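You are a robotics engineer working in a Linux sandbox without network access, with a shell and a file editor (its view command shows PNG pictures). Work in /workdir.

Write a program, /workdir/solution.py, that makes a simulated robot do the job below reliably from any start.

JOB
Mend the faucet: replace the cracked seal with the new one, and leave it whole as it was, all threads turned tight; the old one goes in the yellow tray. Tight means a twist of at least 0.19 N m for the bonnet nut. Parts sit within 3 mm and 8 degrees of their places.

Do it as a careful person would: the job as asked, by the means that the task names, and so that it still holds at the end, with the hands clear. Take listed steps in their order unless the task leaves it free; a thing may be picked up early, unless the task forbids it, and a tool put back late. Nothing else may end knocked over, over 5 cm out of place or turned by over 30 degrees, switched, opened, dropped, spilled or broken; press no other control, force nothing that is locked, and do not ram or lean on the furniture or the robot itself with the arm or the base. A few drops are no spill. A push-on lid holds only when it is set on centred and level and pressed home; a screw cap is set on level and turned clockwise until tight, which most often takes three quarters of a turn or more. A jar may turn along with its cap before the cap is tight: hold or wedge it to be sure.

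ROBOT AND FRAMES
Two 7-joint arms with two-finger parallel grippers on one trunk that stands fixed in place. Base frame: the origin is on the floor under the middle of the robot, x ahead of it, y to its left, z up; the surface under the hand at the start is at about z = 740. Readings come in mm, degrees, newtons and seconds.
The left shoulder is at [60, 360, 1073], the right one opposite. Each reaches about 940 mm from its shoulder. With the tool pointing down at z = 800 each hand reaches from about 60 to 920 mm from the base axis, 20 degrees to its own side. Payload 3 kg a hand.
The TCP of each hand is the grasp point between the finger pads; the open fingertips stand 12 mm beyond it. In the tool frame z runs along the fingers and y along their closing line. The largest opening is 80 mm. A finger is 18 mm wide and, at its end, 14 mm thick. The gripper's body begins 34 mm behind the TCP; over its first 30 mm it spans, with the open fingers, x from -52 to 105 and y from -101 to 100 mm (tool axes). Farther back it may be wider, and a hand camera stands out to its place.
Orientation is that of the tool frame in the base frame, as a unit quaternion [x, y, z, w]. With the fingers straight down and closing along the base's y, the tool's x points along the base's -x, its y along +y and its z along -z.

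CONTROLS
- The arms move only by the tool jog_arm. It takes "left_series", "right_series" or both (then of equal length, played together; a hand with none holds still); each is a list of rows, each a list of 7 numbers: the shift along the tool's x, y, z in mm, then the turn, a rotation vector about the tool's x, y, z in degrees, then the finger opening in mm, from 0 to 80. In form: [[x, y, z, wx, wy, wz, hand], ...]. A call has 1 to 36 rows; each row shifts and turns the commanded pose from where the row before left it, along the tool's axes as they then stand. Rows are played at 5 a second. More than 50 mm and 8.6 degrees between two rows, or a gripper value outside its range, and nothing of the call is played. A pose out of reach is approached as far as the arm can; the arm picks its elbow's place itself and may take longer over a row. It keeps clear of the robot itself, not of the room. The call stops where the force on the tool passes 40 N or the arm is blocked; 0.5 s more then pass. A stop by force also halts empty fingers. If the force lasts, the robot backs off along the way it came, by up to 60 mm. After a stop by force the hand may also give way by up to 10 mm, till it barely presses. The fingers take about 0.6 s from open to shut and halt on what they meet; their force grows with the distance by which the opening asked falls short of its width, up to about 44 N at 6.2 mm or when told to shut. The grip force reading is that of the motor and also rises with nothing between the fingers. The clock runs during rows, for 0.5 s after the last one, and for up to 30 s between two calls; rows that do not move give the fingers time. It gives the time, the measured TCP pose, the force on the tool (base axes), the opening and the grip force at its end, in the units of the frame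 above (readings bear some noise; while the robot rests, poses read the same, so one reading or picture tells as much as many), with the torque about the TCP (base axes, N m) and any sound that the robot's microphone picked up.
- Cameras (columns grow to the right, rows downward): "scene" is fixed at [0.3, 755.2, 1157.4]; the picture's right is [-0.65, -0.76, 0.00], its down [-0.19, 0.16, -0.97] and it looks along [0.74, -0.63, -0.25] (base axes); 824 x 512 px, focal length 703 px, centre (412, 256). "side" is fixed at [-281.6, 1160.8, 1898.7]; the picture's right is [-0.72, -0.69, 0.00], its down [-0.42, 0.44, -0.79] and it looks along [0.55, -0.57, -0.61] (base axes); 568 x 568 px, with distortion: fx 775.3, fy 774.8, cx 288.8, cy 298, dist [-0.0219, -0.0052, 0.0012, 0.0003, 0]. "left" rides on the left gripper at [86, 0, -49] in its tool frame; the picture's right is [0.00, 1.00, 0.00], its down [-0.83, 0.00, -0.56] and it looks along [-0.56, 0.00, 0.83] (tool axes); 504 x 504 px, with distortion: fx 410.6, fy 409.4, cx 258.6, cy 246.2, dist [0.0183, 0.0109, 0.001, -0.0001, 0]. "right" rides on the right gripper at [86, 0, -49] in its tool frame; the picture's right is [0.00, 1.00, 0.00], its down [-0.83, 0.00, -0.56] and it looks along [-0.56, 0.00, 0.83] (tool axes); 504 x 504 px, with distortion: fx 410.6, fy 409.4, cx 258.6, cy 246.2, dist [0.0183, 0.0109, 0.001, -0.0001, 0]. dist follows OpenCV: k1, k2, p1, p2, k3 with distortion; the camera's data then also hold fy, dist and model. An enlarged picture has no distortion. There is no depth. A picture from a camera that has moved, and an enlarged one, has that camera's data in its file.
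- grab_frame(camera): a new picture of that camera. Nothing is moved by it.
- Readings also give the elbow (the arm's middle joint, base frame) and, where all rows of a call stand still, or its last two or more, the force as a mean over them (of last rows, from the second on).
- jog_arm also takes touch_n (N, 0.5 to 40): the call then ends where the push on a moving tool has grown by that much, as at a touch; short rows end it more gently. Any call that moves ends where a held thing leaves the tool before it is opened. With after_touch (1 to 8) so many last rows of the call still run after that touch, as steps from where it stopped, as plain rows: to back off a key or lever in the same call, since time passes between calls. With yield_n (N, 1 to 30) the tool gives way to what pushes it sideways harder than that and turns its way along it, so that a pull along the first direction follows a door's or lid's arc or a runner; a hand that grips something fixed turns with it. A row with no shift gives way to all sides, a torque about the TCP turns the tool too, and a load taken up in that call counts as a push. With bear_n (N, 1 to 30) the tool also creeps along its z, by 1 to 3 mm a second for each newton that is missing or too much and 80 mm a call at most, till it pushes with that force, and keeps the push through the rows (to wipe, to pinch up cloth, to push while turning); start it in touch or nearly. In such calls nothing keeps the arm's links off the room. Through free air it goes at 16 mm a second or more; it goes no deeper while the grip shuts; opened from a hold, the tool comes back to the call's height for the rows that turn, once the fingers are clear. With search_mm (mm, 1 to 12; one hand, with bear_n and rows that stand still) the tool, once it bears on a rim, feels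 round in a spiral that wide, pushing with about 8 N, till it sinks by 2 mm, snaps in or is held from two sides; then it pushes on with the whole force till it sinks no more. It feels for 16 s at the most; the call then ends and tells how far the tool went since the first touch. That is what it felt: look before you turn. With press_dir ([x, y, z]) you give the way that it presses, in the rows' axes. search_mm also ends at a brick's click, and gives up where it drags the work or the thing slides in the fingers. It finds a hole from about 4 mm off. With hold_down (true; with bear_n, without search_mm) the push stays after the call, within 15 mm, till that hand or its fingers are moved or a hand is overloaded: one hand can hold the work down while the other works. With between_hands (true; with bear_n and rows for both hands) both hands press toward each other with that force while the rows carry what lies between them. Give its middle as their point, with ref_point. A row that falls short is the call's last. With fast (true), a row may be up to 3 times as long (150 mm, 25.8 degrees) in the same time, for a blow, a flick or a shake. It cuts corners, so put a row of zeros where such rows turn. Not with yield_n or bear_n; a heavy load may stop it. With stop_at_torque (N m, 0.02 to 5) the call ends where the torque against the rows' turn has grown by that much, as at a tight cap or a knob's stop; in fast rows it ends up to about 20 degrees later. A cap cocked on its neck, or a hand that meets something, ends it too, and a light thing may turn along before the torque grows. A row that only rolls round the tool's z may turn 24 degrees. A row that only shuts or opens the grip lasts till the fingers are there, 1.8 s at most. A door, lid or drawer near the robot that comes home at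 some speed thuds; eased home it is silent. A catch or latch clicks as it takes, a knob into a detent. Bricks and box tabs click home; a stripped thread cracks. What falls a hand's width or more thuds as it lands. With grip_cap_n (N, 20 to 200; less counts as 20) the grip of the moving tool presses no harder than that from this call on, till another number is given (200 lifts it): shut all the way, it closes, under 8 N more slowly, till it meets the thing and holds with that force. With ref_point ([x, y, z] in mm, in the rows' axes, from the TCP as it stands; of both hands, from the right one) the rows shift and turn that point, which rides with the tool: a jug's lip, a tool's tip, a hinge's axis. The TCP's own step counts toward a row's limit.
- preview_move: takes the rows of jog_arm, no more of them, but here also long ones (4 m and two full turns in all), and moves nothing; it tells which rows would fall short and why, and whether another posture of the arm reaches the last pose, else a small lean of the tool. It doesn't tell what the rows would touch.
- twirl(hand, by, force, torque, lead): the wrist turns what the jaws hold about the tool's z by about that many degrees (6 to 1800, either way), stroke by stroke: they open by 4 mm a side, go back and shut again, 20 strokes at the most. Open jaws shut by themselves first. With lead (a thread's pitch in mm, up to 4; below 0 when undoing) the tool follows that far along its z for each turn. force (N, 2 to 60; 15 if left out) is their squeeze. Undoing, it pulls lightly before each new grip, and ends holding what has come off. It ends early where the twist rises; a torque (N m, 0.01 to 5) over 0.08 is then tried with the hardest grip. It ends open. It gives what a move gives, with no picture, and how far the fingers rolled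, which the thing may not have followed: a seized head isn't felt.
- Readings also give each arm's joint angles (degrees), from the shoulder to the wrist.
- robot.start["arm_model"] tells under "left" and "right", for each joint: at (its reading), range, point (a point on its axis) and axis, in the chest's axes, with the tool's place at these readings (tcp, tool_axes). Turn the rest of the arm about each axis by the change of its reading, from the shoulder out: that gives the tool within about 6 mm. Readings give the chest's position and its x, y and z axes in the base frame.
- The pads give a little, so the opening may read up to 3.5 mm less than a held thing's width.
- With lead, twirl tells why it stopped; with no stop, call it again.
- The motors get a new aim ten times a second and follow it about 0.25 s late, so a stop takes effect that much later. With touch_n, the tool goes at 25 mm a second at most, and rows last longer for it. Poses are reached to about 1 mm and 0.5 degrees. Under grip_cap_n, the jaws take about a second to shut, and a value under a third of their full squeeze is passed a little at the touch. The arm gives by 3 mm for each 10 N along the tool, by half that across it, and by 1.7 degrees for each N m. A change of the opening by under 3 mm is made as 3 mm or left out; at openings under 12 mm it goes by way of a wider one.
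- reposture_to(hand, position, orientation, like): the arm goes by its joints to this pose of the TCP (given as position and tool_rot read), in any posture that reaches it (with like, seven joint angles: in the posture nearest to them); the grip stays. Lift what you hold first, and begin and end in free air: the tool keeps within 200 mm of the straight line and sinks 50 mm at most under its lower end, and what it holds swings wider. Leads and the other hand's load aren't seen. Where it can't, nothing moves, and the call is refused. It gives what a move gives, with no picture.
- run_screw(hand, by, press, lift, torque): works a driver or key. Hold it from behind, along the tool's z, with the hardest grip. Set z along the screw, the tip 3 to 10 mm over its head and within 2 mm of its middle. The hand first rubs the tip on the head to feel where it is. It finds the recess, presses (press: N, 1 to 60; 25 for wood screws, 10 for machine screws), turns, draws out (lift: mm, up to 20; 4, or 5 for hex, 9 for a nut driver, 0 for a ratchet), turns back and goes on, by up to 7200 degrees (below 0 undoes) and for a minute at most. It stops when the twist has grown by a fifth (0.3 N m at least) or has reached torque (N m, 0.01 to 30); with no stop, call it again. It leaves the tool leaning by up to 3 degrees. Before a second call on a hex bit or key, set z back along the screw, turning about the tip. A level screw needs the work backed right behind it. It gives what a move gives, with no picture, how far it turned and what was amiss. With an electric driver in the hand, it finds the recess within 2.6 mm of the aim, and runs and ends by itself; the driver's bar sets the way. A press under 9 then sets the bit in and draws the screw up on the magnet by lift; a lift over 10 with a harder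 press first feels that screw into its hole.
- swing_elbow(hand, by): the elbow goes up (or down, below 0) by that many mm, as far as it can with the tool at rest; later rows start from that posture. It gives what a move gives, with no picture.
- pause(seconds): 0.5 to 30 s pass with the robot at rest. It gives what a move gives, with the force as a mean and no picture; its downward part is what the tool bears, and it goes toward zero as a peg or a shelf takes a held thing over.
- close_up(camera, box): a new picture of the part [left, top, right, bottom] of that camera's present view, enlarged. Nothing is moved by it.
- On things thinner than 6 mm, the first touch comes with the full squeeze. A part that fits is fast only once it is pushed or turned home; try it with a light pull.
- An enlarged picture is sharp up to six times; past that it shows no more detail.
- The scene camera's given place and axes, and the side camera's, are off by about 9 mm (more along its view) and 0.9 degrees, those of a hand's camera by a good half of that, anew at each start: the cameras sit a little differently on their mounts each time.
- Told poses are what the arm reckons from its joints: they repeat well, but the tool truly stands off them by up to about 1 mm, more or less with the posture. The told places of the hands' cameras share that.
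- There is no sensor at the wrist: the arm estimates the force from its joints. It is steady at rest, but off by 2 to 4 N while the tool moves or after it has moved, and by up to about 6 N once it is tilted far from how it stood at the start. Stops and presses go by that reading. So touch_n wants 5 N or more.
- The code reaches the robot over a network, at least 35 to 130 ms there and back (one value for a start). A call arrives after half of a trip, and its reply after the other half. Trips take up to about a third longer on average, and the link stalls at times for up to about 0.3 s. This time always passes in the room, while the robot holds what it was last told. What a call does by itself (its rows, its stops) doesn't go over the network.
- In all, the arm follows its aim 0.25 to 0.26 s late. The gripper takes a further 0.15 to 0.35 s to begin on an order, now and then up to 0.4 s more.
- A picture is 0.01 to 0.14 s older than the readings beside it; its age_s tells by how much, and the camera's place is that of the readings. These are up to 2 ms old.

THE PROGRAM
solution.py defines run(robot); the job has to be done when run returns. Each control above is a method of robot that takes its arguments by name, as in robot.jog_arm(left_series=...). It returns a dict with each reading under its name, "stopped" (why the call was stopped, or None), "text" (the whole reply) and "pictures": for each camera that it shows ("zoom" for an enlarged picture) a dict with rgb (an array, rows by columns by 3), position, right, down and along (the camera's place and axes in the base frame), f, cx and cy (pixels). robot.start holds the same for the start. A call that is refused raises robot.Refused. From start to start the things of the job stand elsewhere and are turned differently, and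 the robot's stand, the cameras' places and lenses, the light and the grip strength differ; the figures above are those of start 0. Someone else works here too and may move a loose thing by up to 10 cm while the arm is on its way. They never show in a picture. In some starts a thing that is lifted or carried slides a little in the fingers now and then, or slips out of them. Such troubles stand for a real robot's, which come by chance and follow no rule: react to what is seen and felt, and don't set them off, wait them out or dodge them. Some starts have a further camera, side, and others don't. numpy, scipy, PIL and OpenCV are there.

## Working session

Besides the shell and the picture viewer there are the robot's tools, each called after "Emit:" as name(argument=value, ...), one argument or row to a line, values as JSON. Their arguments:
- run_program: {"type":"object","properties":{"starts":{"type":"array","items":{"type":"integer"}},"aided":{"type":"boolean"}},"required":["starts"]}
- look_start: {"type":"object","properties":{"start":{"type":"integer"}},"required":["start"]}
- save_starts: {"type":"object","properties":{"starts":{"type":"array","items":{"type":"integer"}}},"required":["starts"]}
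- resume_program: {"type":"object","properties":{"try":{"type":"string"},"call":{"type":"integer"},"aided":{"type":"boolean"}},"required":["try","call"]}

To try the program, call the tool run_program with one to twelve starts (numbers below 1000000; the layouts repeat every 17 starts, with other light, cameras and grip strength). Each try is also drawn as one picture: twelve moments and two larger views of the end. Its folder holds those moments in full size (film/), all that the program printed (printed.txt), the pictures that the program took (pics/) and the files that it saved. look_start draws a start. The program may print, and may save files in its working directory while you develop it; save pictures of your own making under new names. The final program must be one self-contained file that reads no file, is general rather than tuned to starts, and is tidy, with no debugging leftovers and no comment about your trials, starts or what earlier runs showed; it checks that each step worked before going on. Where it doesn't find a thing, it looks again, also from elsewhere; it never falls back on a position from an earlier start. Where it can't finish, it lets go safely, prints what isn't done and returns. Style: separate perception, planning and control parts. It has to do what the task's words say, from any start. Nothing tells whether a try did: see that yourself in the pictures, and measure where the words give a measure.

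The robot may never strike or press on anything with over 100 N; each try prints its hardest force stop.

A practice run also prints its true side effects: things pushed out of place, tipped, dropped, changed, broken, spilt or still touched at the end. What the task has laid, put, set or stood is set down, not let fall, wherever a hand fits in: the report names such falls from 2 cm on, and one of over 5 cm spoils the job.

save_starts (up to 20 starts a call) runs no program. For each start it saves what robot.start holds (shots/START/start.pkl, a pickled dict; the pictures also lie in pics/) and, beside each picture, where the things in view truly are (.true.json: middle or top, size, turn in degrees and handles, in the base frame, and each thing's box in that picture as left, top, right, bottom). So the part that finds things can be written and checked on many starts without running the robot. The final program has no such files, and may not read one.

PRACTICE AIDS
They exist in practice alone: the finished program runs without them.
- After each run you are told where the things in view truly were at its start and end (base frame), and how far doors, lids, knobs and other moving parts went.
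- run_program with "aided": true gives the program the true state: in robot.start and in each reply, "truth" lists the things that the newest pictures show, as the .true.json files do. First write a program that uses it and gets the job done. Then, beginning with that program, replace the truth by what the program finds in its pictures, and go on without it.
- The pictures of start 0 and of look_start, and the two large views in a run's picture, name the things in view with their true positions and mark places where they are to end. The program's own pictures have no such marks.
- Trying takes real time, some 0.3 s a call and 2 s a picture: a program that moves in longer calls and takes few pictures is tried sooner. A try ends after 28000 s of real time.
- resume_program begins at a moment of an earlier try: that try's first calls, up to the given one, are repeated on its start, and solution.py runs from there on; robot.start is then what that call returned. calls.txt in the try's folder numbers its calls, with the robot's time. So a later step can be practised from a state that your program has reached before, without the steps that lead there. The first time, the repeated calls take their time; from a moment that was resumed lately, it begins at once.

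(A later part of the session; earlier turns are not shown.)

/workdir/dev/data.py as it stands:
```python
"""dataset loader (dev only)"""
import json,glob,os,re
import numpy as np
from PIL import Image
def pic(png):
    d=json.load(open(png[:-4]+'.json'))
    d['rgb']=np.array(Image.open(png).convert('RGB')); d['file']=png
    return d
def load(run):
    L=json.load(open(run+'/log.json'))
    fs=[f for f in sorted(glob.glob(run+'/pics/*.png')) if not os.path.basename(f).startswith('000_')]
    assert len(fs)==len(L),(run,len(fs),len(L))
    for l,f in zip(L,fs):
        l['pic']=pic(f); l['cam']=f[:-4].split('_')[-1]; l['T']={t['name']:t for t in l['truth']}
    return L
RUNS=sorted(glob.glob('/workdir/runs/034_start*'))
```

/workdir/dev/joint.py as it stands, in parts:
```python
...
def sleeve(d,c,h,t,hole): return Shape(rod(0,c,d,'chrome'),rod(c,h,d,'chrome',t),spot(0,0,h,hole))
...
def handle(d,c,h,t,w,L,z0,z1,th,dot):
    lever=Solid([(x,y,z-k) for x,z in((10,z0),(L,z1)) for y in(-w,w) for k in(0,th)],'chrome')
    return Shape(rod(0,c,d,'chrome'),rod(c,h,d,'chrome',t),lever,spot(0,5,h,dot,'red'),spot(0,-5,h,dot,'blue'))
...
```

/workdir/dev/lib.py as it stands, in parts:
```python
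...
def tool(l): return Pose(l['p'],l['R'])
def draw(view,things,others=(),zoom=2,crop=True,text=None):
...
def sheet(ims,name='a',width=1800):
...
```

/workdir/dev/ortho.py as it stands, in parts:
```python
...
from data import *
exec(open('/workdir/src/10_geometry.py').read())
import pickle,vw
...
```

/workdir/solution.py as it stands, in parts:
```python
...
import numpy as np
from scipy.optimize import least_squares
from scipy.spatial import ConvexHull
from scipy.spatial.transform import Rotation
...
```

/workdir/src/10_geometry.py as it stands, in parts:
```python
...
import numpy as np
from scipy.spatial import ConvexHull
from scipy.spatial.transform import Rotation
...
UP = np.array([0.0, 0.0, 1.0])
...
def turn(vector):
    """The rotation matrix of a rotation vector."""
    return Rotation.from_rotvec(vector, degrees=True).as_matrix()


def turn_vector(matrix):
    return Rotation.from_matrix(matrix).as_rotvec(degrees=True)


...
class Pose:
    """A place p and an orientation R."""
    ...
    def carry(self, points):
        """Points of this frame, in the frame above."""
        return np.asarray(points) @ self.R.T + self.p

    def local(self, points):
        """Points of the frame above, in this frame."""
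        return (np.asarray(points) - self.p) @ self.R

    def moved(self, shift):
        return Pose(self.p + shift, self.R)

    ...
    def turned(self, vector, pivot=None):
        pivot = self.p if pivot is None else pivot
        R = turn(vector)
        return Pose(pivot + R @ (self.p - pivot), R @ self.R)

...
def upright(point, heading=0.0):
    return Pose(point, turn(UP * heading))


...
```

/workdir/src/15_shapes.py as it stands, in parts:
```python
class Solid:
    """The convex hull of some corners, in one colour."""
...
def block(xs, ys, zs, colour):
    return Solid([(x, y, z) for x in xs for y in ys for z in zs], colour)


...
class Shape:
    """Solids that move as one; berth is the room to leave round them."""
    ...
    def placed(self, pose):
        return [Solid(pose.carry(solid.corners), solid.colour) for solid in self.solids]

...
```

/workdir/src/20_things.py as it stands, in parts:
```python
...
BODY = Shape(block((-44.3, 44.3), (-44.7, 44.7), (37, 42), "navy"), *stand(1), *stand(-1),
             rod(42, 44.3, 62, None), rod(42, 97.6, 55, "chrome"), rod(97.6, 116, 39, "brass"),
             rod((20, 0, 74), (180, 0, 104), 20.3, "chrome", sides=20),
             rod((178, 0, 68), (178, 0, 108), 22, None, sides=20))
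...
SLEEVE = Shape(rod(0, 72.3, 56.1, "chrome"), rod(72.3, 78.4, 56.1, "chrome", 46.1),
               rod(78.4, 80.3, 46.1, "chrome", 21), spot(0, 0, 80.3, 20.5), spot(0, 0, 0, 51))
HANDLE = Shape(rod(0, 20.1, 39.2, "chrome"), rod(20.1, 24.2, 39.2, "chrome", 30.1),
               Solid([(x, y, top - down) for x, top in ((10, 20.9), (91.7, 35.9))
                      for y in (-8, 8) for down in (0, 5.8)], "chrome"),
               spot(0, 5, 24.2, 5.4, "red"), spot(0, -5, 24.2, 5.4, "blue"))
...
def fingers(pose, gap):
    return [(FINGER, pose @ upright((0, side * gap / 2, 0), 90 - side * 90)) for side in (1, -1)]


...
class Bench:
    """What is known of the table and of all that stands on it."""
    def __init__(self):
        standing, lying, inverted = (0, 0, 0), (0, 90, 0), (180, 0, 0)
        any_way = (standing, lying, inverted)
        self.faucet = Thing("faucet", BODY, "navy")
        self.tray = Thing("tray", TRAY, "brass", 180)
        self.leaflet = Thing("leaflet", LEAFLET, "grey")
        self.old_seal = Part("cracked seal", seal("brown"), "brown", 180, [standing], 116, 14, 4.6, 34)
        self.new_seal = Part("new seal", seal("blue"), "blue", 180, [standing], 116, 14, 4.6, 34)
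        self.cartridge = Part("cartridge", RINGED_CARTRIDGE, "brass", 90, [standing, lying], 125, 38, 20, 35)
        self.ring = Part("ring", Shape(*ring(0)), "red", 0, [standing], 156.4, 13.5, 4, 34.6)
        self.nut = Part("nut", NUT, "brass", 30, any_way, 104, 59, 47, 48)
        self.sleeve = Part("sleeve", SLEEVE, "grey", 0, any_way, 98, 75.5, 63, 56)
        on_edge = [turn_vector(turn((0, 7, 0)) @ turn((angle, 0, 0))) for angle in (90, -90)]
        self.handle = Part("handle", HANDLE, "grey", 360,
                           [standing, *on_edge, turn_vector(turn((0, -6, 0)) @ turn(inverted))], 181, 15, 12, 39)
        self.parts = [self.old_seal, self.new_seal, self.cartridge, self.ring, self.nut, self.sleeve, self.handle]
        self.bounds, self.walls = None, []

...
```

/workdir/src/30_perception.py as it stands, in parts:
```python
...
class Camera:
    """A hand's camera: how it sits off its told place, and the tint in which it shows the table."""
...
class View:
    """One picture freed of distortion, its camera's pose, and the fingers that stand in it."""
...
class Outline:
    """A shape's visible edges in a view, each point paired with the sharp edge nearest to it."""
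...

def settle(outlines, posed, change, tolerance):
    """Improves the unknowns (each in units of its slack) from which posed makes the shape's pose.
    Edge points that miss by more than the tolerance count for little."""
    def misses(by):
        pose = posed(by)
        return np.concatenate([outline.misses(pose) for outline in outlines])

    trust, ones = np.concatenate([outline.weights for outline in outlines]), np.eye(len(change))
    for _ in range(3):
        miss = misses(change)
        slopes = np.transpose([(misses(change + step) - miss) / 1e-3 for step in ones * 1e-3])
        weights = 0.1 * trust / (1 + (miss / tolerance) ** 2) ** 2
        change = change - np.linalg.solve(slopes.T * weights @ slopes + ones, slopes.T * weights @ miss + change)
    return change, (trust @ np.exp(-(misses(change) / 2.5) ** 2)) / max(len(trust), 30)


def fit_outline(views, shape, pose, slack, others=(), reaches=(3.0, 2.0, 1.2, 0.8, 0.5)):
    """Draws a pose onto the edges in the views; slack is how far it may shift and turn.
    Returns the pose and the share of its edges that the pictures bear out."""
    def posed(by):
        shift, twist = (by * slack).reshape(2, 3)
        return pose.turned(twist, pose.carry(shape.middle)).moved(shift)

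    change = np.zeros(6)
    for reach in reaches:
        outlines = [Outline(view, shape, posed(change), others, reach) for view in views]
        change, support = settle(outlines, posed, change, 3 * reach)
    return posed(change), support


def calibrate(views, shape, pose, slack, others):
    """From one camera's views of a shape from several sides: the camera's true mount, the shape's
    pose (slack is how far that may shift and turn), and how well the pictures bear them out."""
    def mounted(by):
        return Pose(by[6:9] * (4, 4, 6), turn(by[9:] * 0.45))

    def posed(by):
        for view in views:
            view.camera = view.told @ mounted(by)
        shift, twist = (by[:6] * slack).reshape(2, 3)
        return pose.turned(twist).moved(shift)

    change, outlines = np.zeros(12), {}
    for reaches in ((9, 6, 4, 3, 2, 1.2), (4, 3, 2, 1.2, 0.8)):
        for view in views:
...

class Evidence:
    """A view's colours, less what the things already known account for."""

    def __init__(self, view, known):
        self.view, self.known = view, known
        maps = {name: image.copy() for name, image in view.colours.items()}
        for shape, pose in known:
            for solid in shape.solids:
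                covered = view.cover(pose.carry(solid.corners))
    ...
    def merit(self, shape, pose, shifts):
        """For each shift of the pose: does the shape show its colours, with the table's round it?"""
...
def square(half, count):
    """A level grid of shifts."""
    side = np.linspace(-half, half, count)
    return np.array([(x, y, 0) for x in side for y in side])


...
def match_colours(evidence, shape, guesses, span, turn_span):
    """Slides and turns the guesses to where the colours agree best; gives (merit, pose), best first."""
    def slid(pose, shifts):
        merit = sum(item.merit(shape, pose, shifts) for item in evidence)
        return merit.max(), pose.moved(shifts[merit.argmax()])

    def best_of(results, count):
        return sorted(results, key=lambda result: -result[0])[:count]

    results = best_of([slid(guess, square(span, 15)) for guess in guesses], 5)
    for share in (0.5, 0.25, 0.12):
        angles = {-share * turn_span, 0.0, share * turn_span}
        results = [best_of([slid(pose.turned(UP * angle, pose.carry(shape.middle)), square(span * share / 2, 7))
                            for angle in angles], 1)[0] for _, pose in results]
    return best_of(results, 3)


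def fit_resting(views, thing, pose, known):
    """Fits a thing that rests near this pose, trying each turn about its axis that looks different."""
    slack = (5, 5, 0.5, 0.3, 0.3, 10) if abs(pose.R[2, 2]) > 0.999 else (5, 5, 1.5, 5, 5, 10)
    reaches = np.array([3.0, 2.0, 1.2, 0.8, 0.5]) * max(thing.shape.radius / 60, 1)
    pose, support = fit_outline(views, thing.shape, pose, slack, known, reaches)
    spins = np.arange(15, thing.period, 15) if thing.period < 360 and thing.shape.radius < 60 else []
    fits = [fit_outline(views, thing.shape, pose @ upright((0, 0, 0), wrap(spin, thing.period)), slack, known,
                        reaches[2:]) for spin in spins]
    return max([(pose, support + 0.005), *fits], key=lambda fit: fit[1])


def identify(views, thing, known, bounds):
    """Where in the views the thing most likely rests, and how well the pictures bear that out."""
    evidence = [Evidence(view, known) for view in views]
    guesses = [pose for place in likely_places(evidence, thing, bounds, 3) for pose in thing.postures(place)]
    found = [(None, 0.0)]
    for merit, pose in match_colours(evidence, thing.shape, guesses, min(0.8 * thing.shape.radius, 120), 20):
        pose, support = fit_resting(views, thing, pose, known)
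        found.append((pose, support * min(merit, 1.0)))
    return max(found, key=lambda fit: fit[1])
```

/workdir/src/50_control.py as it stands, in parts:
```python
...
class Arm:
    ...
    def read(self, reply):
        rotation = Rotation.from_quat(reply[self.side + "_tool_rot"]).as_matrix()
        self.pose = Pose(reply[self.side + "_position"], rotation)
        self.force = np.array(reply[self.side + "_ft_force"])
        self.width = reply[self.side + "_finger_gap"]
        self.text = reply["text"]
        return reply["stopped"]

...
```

```bash
cd /workdir; python3 - <<'E'
s=open('/workdir/src/30_perception.py').read()
a=s.index("def settle"); b=s.index("class Evidence")
s=s[:a]+'''def fit_outline(views, shape, pose, slack, others=(), reaches=(3.0, 2.0, 1.2, 0.8, 0.5)):
    """Draws a pose onto the edges in the views; slack is how far it may shift and turn.
    Returns the pose and the share of its edges that the pictures bear out."""
    def posed(by):
        shift, twist = (by * slack).reshape(2, 3)
        return pose.turned(twist, pose.carry(shape.middle)).moved(shift)

    def misses(by):
        place = posed(by)
        return np.concatenate([outline.misses(place) for outline in outlines])

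    change, ones = np.zeros(6), np.eye(6)
    for reach in reaches:
        outlines = [Outline(view, shape, posed(change), others, reach) for view in views]
        trust = np.concatenate([outline.weights for outline in outlines])
        for _ in range(3):
            miss = misses(change)
            slopes = np.transpose([(misses(change + step) - miss) / 1e-3 for step in ones * 1e-3])
            weighted = slopes.T * 0.1 * trust / (1 + (miss / (3 * reach)) ** 2) ** 2
            change = change - np.linalg.solve(weighted @ slopes + ones, weighted @ miss + change)
    return posed(change), trust @ np.exp(-(misses(change) / 2.5) ** 2) / max(len(trust), 30)


def best(fits):
    return max(fits, key=lambda fit: fit[1])


'''+s[b:]
s+='''

def calibrate(views, shape, pose, slack):
    """From one camera's views of an upright shape from several sides: the camera's true mount, the
    shape's pose (slack is how far it may shift), and how well the pictures bear them out."""
    def posed(by):
        mount = Pose(by[:3] * (4, 4, 6), turn(by[3:6] * 0.45))
        return mount, pose.turned(UP * by[6] * slack / 3).moved((*by[7:] * slack, 0))

    def misses(by):
        mount, place = posed(by)
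        return np.concatenate([by, *(weight * ((told @ mount).carry(points) - place.carry(anchors)).ravel()
                                     for told, points, weight in sightings)])

    anchors = np.array([(-40, -40, 20), (40, -40, 170), (40, 40, 20), (-40, 40, 170)])
    change = np.zeros(9)
    for _ in range(2):
        mount, place = posed(change)
        sightings = []
        for view in views:
            view.camera = view.told @ mount
            guesses = place, match_colours([Evidence(view, [])], shape, [place], 20, 0)[0][0]
            own, support = best(fit_outline([view], shape, guess, (8, 8, 8, 0.3, 0.3, 1), (), (7, 5, 3, 2, 1.2, 0.7))
                                for guess in guesses)
            weight = 1400 * support ** 3 / np.linalg.norm(own.p - view.camera.p)
            sightings.append((view.told, view.camera.local(own.carry(anchors)), weight))
        change = least_squares(misses, change, loss="soft_l1").x
    mount, place = posed(change)
    for view in views:
        view.camera = view.told @ mount
    return mount, place, fit_outline(views, shape, place, np.zeros(6), (), [0.7])[1]
'''
s=s.replace("gives (merit, pose), best first","gives (pose, merit), best first")
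s=s.replace('''        return merit.max(), pose.moved(shifts[merit.argmax()])

    def best_of(results, count):
        return sorted(results, key=lambda result: -result[0])[:count]

    results = best_of([slid(guess, square(span, 15)) for guess in guesses], 5)
    for share in (0.5, 0.25, 0.12):
        angles = {-share * turn_span, 0.0, share * turn_span}
        results = [best_of([slid(pose.turned(UP * angle, pose.carry(shape.middle)), square(span * share / 2, 7))
                            for angle in angles], 1)[0] for _, pose in results]
    return best_of(results, 3)
''','''        return pose.moved(shifts[merit.argmax()]), merit.max()

    fits = sorted((slid(guess, square(span, 15)) for guess in guesses), key=lambda fit: -fit[1])[:5]
    for share in (0.5, 0.25, 0.12):
        fits = [best(slid(pose.turned(UP * angle, pose.carry(shape.middle)), square(span * share / 2, 7))
                     for angle in {-share * turn_span, 0.0, share * turn_span}) for pose, _ in fits]
    return sorted(fits, key=lambda fit: -fit[1])[:3]
''')
s=s.replace("return max([(pose, support + 0.005), *fits], key=lambda fit: fit[1])","return best([(pose, support + 0.005), *fits])")
s=s.replace("for merit, pose in match_colours","for pose, merit in match_colours").replace("return max(found, key=lambda fit: fit[1])","return best(found)")
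open('/workdir/src/30_perception.py','w').write(s)
s=open('/workdir/src/10_geometry.py').read()
s=s.replace("from scipy.spatial import ConvexHull","from scipy.optimize import least_squares\nfrom scipy.spatial import ConvexHull")
open('/workdir/src/10_geometry.py','w').write(s)
s=open('/workdir/src/20_things.py').read()
s=s.replace('''        self.parts = [self.old''','''        self.handle.seat = Pose((-0.3, 0, 180.4), turn((0, 4, 0)))
        self.parts = [self.old''')
open('/workdir/src/20_things.py','w').write(s)
E
cd dev; cat > t_cal.py <<'E'
from lib import *
def one(r):
    B=Bench(); L=load(r); T={}
    for l in L: T.update(l['T'])
    C=dict(left=Camera(),right=Camera())
    vs=[View(l['pic'],C[l['cam']],fingers(tool(l),l['gap'])) for l in L]
    F=np.array([*T['trim sleeve']['centre'][:2],740.])
    W=Shape(*BODY.solids,*SLEEVE.placed(B.sleeve.seat),*HANDLE.placed(B.handle.seat))
    sv=[v for v,l in zip(vs,L) if l['tag']=='survey']
    p,s=fit_outline(sv,W,upright(F,90),(8,8,.01,.01,.01,5),(),(8,6,4,3,2,1))
    out=r[-7:]; M={}
    for cam,slack in (('left',10),('right',0.5)):
        t0=time.time()
        cv=[v for v,l in zip(vs,L) if l['cam']==cam and l['tag'] in ('cal','survey')]
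        m,q,s=calibrate(cv,W,p,slack); M[cam]=np.r_[m.p,turn_vector(m.R)]
        out+=f' | {cam} n{len(cv)} m{M[cam].round(1)} s{s:.2f} {time.time()-t0:.0f}s'
        if cam=='left':
            p=q; out+=f' F{(q.p-F).round(1)} {q.heading-90:.1f}'
            v=vs[-1]; v.camera=v.told@m; h,s=fit_outline([v],W,q,(5,5,.3,.2,.2,3)); out+=f' hover{(h.p-q.p).round(1)} {h.heading-90:.1f}'
    print(out,flush=True); return r,M
from multiprocessing import Pool
cv2.setNumThreads(1)
with Pool(2) as P: R=P.map(one,sorted(glob.glob('/workdir/runs/036_*')))
pickle.dump(dict(R),open('/workdir/dev/mounts36.pkl','wb'))
E
time python3 t_cal.py
```

```text
start18 | left n7 m[  1.5  -2.5 -10.2   0.    0.    0.1] s0.62 9s F[ 0.2 -0.2 -0. ] 0.2 hover[ 0.  -0.   0.1] 0.1 | right n4 m[-3.4 -0.3  1.  -0.7 -0.1  0.4] s0.61 5s
start21 | left n7 m[-0.3  2.1 -7.2  0.   0.3  0.1] s0.60 9s F[ 0.4  0.9 -0. ] 0.1 hover[ 0.1  0.3 -0.3] 0.1 | right n4 m[ 2.4 -1.4 -0.4 -0.3  0.5 -0.1] s0.62 5s
_start2 | left n7 m[ 2.3  0.5  9.1 -0.5  0.2  0.1] s0.60 10s F[ 0.1 -1.8  0. ] -0.1 hover[0.4 0.2 0. ] -0.1 | right n2 m[ 3.  -1.2  9.6 -0.4  0.7  0.4] s0.60 2s
start24 | left n7 m[-1.7 -0.8 -2.3 -0.2  0.   0.1] s0.64 9s F[-0.2  0.7 -0. ] -0.0 hover[-0.3  0.5 -0.1] -0.1 | right n4 m[-0.9 -0.3 -1.  -0.   0.3  0. ] s0.62 5s
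start25 | left n7 m[-0.1  1.3  1.4 -0.1  0.4 -0.3] s0.60 10s F[-0.5  0.   0. ] -0.1 hover[-0.  -0.1 -0. ] -0.1 | right n4 m[ 0.8 -3.6 -9.3 -0.5 -0.3 -0. ] s0.58 5s
start28 | left n7 m[-1.1  0.4  7.4 -0.1 -0.1  0. ] s0.63 10s F[ 0.1 -0.5  0. ] -0.0 hover[-0.  -0.3  0.1] -0.0 | right n2 m[ 9.4 -2.4 -0.7  0.1  0.3 -0.5] s0.43 2s
start26 | left n7 m[-0.3 -6.2 11.4  0.1 -0.1 -0.1] s0.61 9s F[ 0.7  0.4 -0. ] -0.1 hover[ 0.3  0.2 -0.2] -0.1 | right n4 m[ 0.8 -0.9  1.7 -0.2  0.4 -0.2] s0.64 5s
start29 | left n7 m[4.3 0.5 8.9 0.1 0.2 0.1] s0.59 10s F[-0.1 -0.5  0. ] -0.1 hover[0.3 0.3 0. ] -0.1 | right n4 m[ 2.6 -0.5  4.1  0.   0.8 -0. ] s0.62 5s
start30 | left n7 m[ 1.8  1.4  1.1  0.1  0.5 -0.7] s0.60 10s F[ 0.7 -0.1  0. ] -0.0 hover[ 0.1 -0.2 -0.3] 0.0 | right n4 m[-3.1  0.1 -3.9 -0.4  0.5  0.2] s0.63 5s
start32 | left n7 m[-2.6 -1.6  3.7  0.  -0.3 -0.4] s0.63 11s F[-0.3 -0.1  0. ] -0.2 hover[0.1 0.  0.1] -0.1 | right n4 m[ 2.5  0.7 -4.7  0.  -0.3 -0.1] s0.46 5s
start31 | left n7 m[-3.1 -2.  -1.5 -0.4  0.1  0.3] s0.61 10s F[-0.2 -0.8 -0. ] 0.0 hover[0.3 0.1 0.1] 0.0 | right n4 m[ 0.9  0.8  2.3 -0.1 -0.3 -0.4] s0.59 5s
start33 | left n7 m[-1.6  2.5  5.1 -0.2 -0.   0.2] s0.63 10s F[ 0.5 -0.7  0. ] 0.0 hover[-0.6  0.7 -0.4] -0.0 | right n4 m[-0.4 -0.7  1.4  0.1 -0.3  0.5] s0.58 5s
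real	1m43.600s
user	3m22.098s
sys	0m2.984s
```

```bash
cd /workdir/dev; cat > t_leaf.py <<'E'
from lib import *
M=pickle.load(open('/workdir/dev/mounts36.pkl','rb'))
D=[]
for r in sorted(glob.glob('/workdir/runs/036_*'))[:7]:
    B=Bench(); L=load(r); T={}
    for l in L: T.update(l['T'])
    C=dict(left=Camera(),right=Camera())
    for c in C: x=M[r][c]; C[c].mount=Pose(x[:3],turn(x[3:]))
    vs=[View(l['pic'],C[l['cam']],fingers(tool(l),l['gap'])) for l in L]
    f=upright([*T['trim sleeve']['centre'][:2],740.],90)
    O=[(BODY,f),(SLEEVE,f@B.sleeve.seat),(HANDLE,f@B.handle.seat)]
    D.append(([v for v,l in zip(vs,L) if l['cam']=='left'],O,upright([*T['faucet leaflet']['centre'][:2],740],T['faucet leaflet']['yaw']+90),upright([*T['scrap']['top'][:2],740],T['scrap']['yaw'])))
def leaf(xt,zt=265): return Shape(Solid([(x+b,y,z) for x,z in((-96,0),(xt,zt)) for y in(-210,210) for b in(0,2)],'grey'),block((-94,96),(-210,210),(0,2),'grey'))
for xt in (15,25,30,35,40,45,55):
    print(xt,np.round([fit_outline(vs,leaf(xt),p,(2,2,.01,.01,.01,1),O,(3,2,1))[1] for vs,O,p,t in D],2))
def tray(a,b,h,w,fl,ch=0):
    return Shape(block((-a+w,a-w),(-b+w,b-w),(0,fl),'brass'),*[block(((a-w)*s,a*s),(-b+ch,b-ch),(0,h),'brass') for s in(1,-1)],*[block((-a+w+ch,a-w-ch),((b-w)*s,b*s),(0,h),'brass') for s in(1,-1)])
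for d in ((65,50,25,3,4),(64,49,25,3,4),(66,51,25,3,4),(65,50,23,3,4),(65,50,27,3,4),(65,50,29,3,4),(65,50,21,3,4)):
    print(d,np.round([fit_outline(vs,tray(*d),t,(2,2,.01,.01,.01,1),O,(3,2,1))[1] for vs,O,p,t in D],2))
ims=[]
for vs,O,p,t in D[1:4]:
    ims+=[draw(v,[(tray(65,50,25,3,4),t)],O,zoom=2) for v in vs[-3:]]
ims=[i for i in ims if i.size[0]<700]
ims+=[draw(v,[(leaf(37),D[k][2])],D[k][1],zoom=.9,crop=False) for k in(2,4) for v in D[k][0][0:3:2]]
sheet(ims)
E
python3 t_leaf.py
```

```text
15 [0.52 0.55 0.54 0.7  0.66 0.57 0.64]
25 [0.53 0.6  0.56 0.72 0.65 0.58 0.66]
30 [0.55 0.61 0.56 0.73 0.66 0.59 0.68]
35 [0.6  0.62 0.56 0.75 0.68 0.6  0.71]
40 [0.65 0.6  0.57 0.78 0.69 0.6  0.73]
45 [0.67 0.62 0.61 0.8  0.71 0.6  0.75]
55 [0.64 0.66 0.67 0.79 0.68 0.65 0.74]
(65, 50, 25, 3, 4) [0.41 0.43 0.45 0.5  0.43 0.4  0.46]
(64, 49, 25, 3, 4) [0.44 0.46 0.43 0.52 0.5  0.43 0.45]
(66, 51, 25, 3, 4) [0.39 0.36 0.42 0.47 0.4  0.4  0.48]
(65, 50, 23, 3, 4) [0.46 0.5  0.46 0.54 0.46 0.42 0.52]
(65, 50, 27, 3, 4) [0.39 0.43 0.4  0.41 0.37 0.39 0.43]
(65, 50, 29, 3, 4) [0.37 0.41 0.34 0.33 0.33 0.36 0.37]
(65, 50, 21, 3, 4) [0.49 0.51 0.48 0.56 0.47 0.43 0.51]
```

View /workdir/v/a.png

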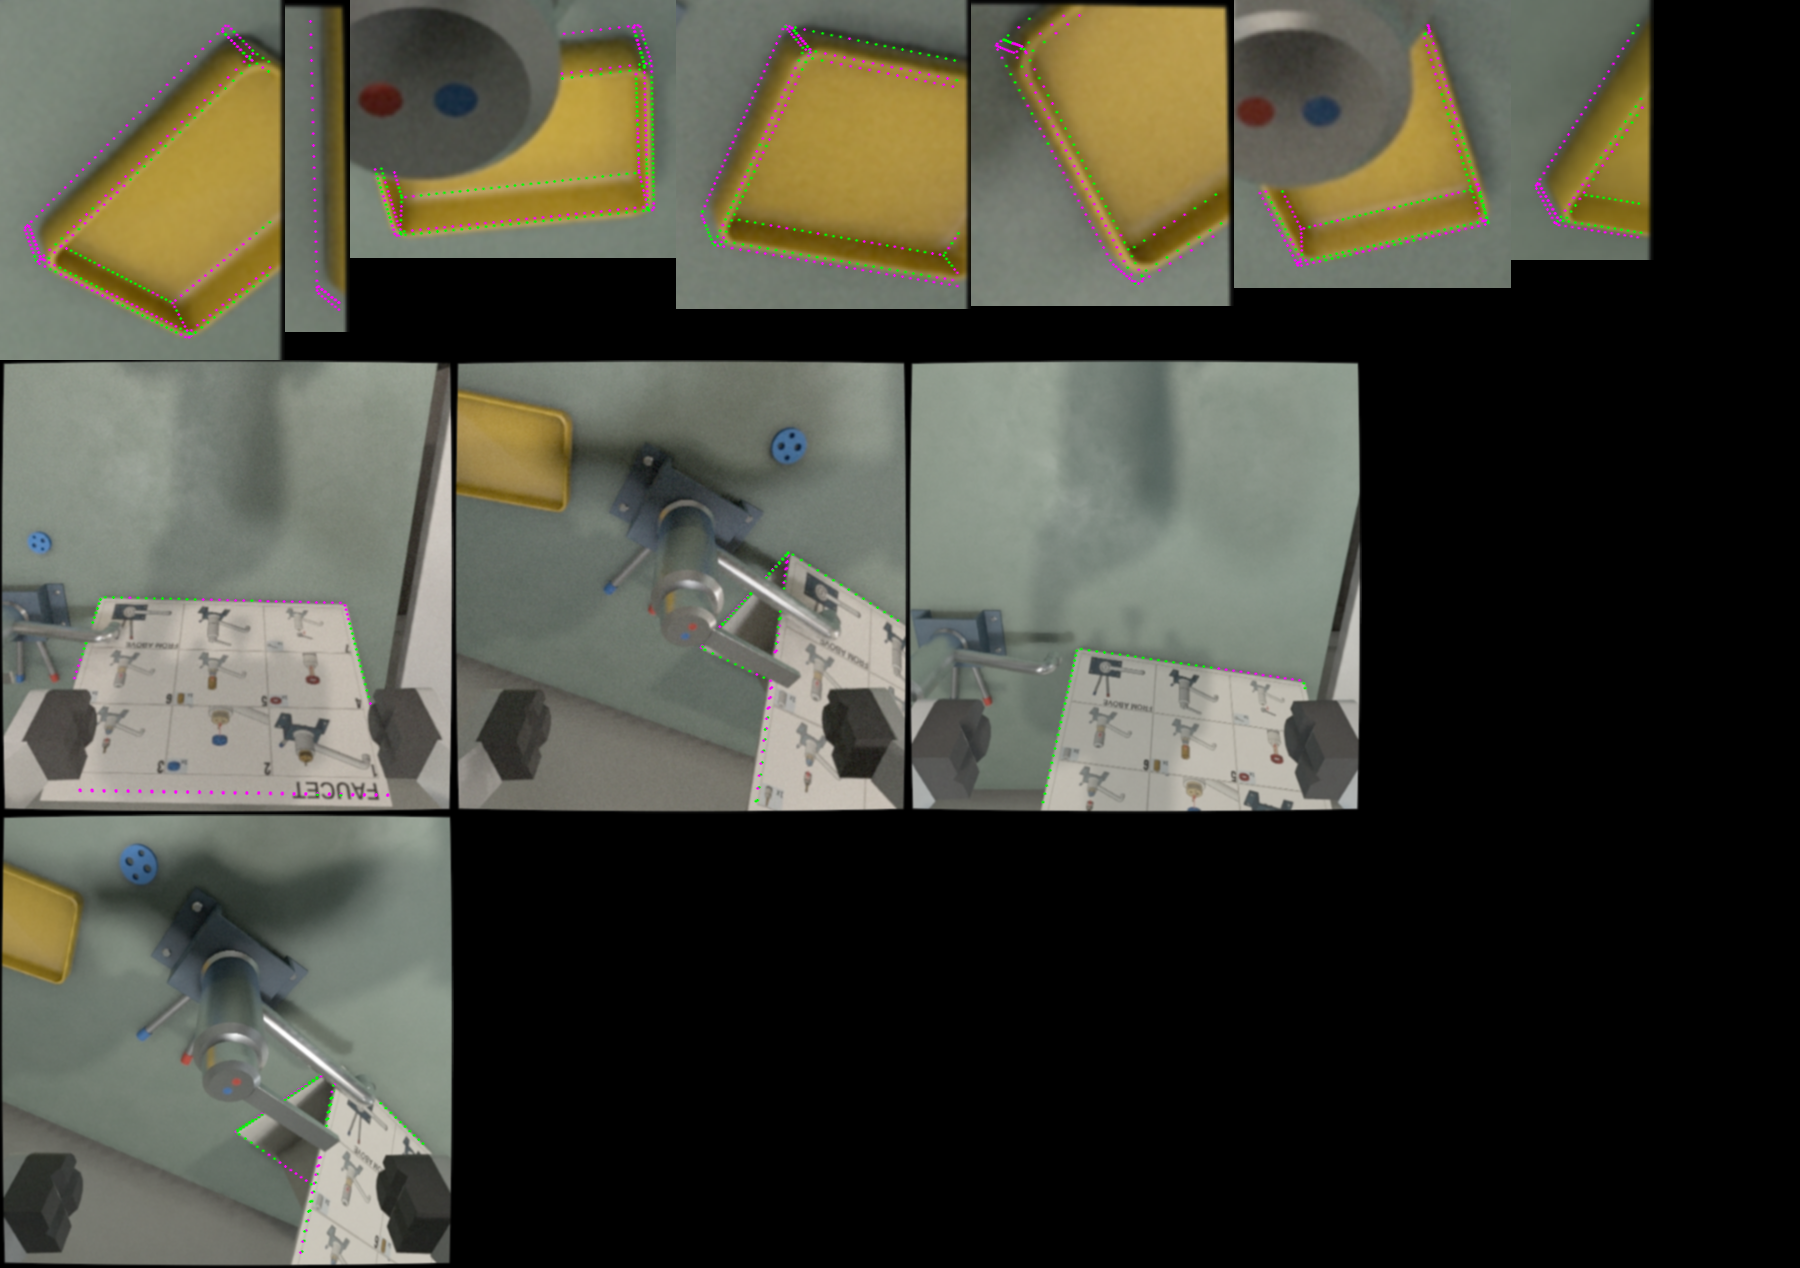

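```bash
cd /workdir/dev; python3 - <<'E'
s=open('t_leaf.py').read()
s=s[:s.index("for xt in")]+'''
for xt in (50,55,60,65,70):
    print(xt,np.round([fit_outline(vs,leaf(xt),p,(2,2,.01,.01,.01,1),O,(3,2,1))[1] for vs,O,p,t in D],2))
def tray(a,b,h,w,fl,flare,c=5):
    def wall(a,b,ang):
        return Solid(upright((0,0,0),ang).carry([(a-f-k,s*(b-f-c),z) for z,f in((0,flare),(h,0)) for k in(0,w) for s in(1,-1)]),'brass')
    return Shape(block((-a+w+flare,a-w-flare),(-b+w+flare,b-w-flare),(0,fl),'brass'),wall(a,b,0),wall(a,b,180),wall(b,a,90),wall(b,a,270))
x=[65,50,22,3,4,4]
def sc(x): return np.mean([fit_outline(vs[1:],tray(*x),t,(2,2,.01,.01,.01,1),O,(2,1))[1] for vs,O,p,t in D[:5]])
b=sc(x)
for it in range(2):
  for i in range(6):
    for d in (1,-1):
        while True:
            y=list(x); y[i]+=d
            if y[i]<1: break
            c=sc(y)
            if c>b: x,b=y,c
            else: break
  print(x,b,flush=True)
'''
open('t_leaf2.py','w').write(s)
E
time python3 t_leaf2.py
```

```text
50 [0.66 0.67 0.63 0.8  0.73 0.63 0.76]
55 [0.64 0.66 0.67 0.79 0.68 0.65 0.74]
60 [0.64 0.61 0.56 0.76 0.65 0.49 0.72]
65 [0.63 0.56 0.55 0.73 0.65 0.45 0.69]
70 [0.61 0.54 0.55 0.69 0.61 0.45 0.66]
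[67, 51, 23, 1, 6, 4] 0.5580280048775228
[66, 51, 23, 1, 6, 4] 0.6057393055055716
real	0m49.478s
user	0m44.703s
sys	0m5.242s
```

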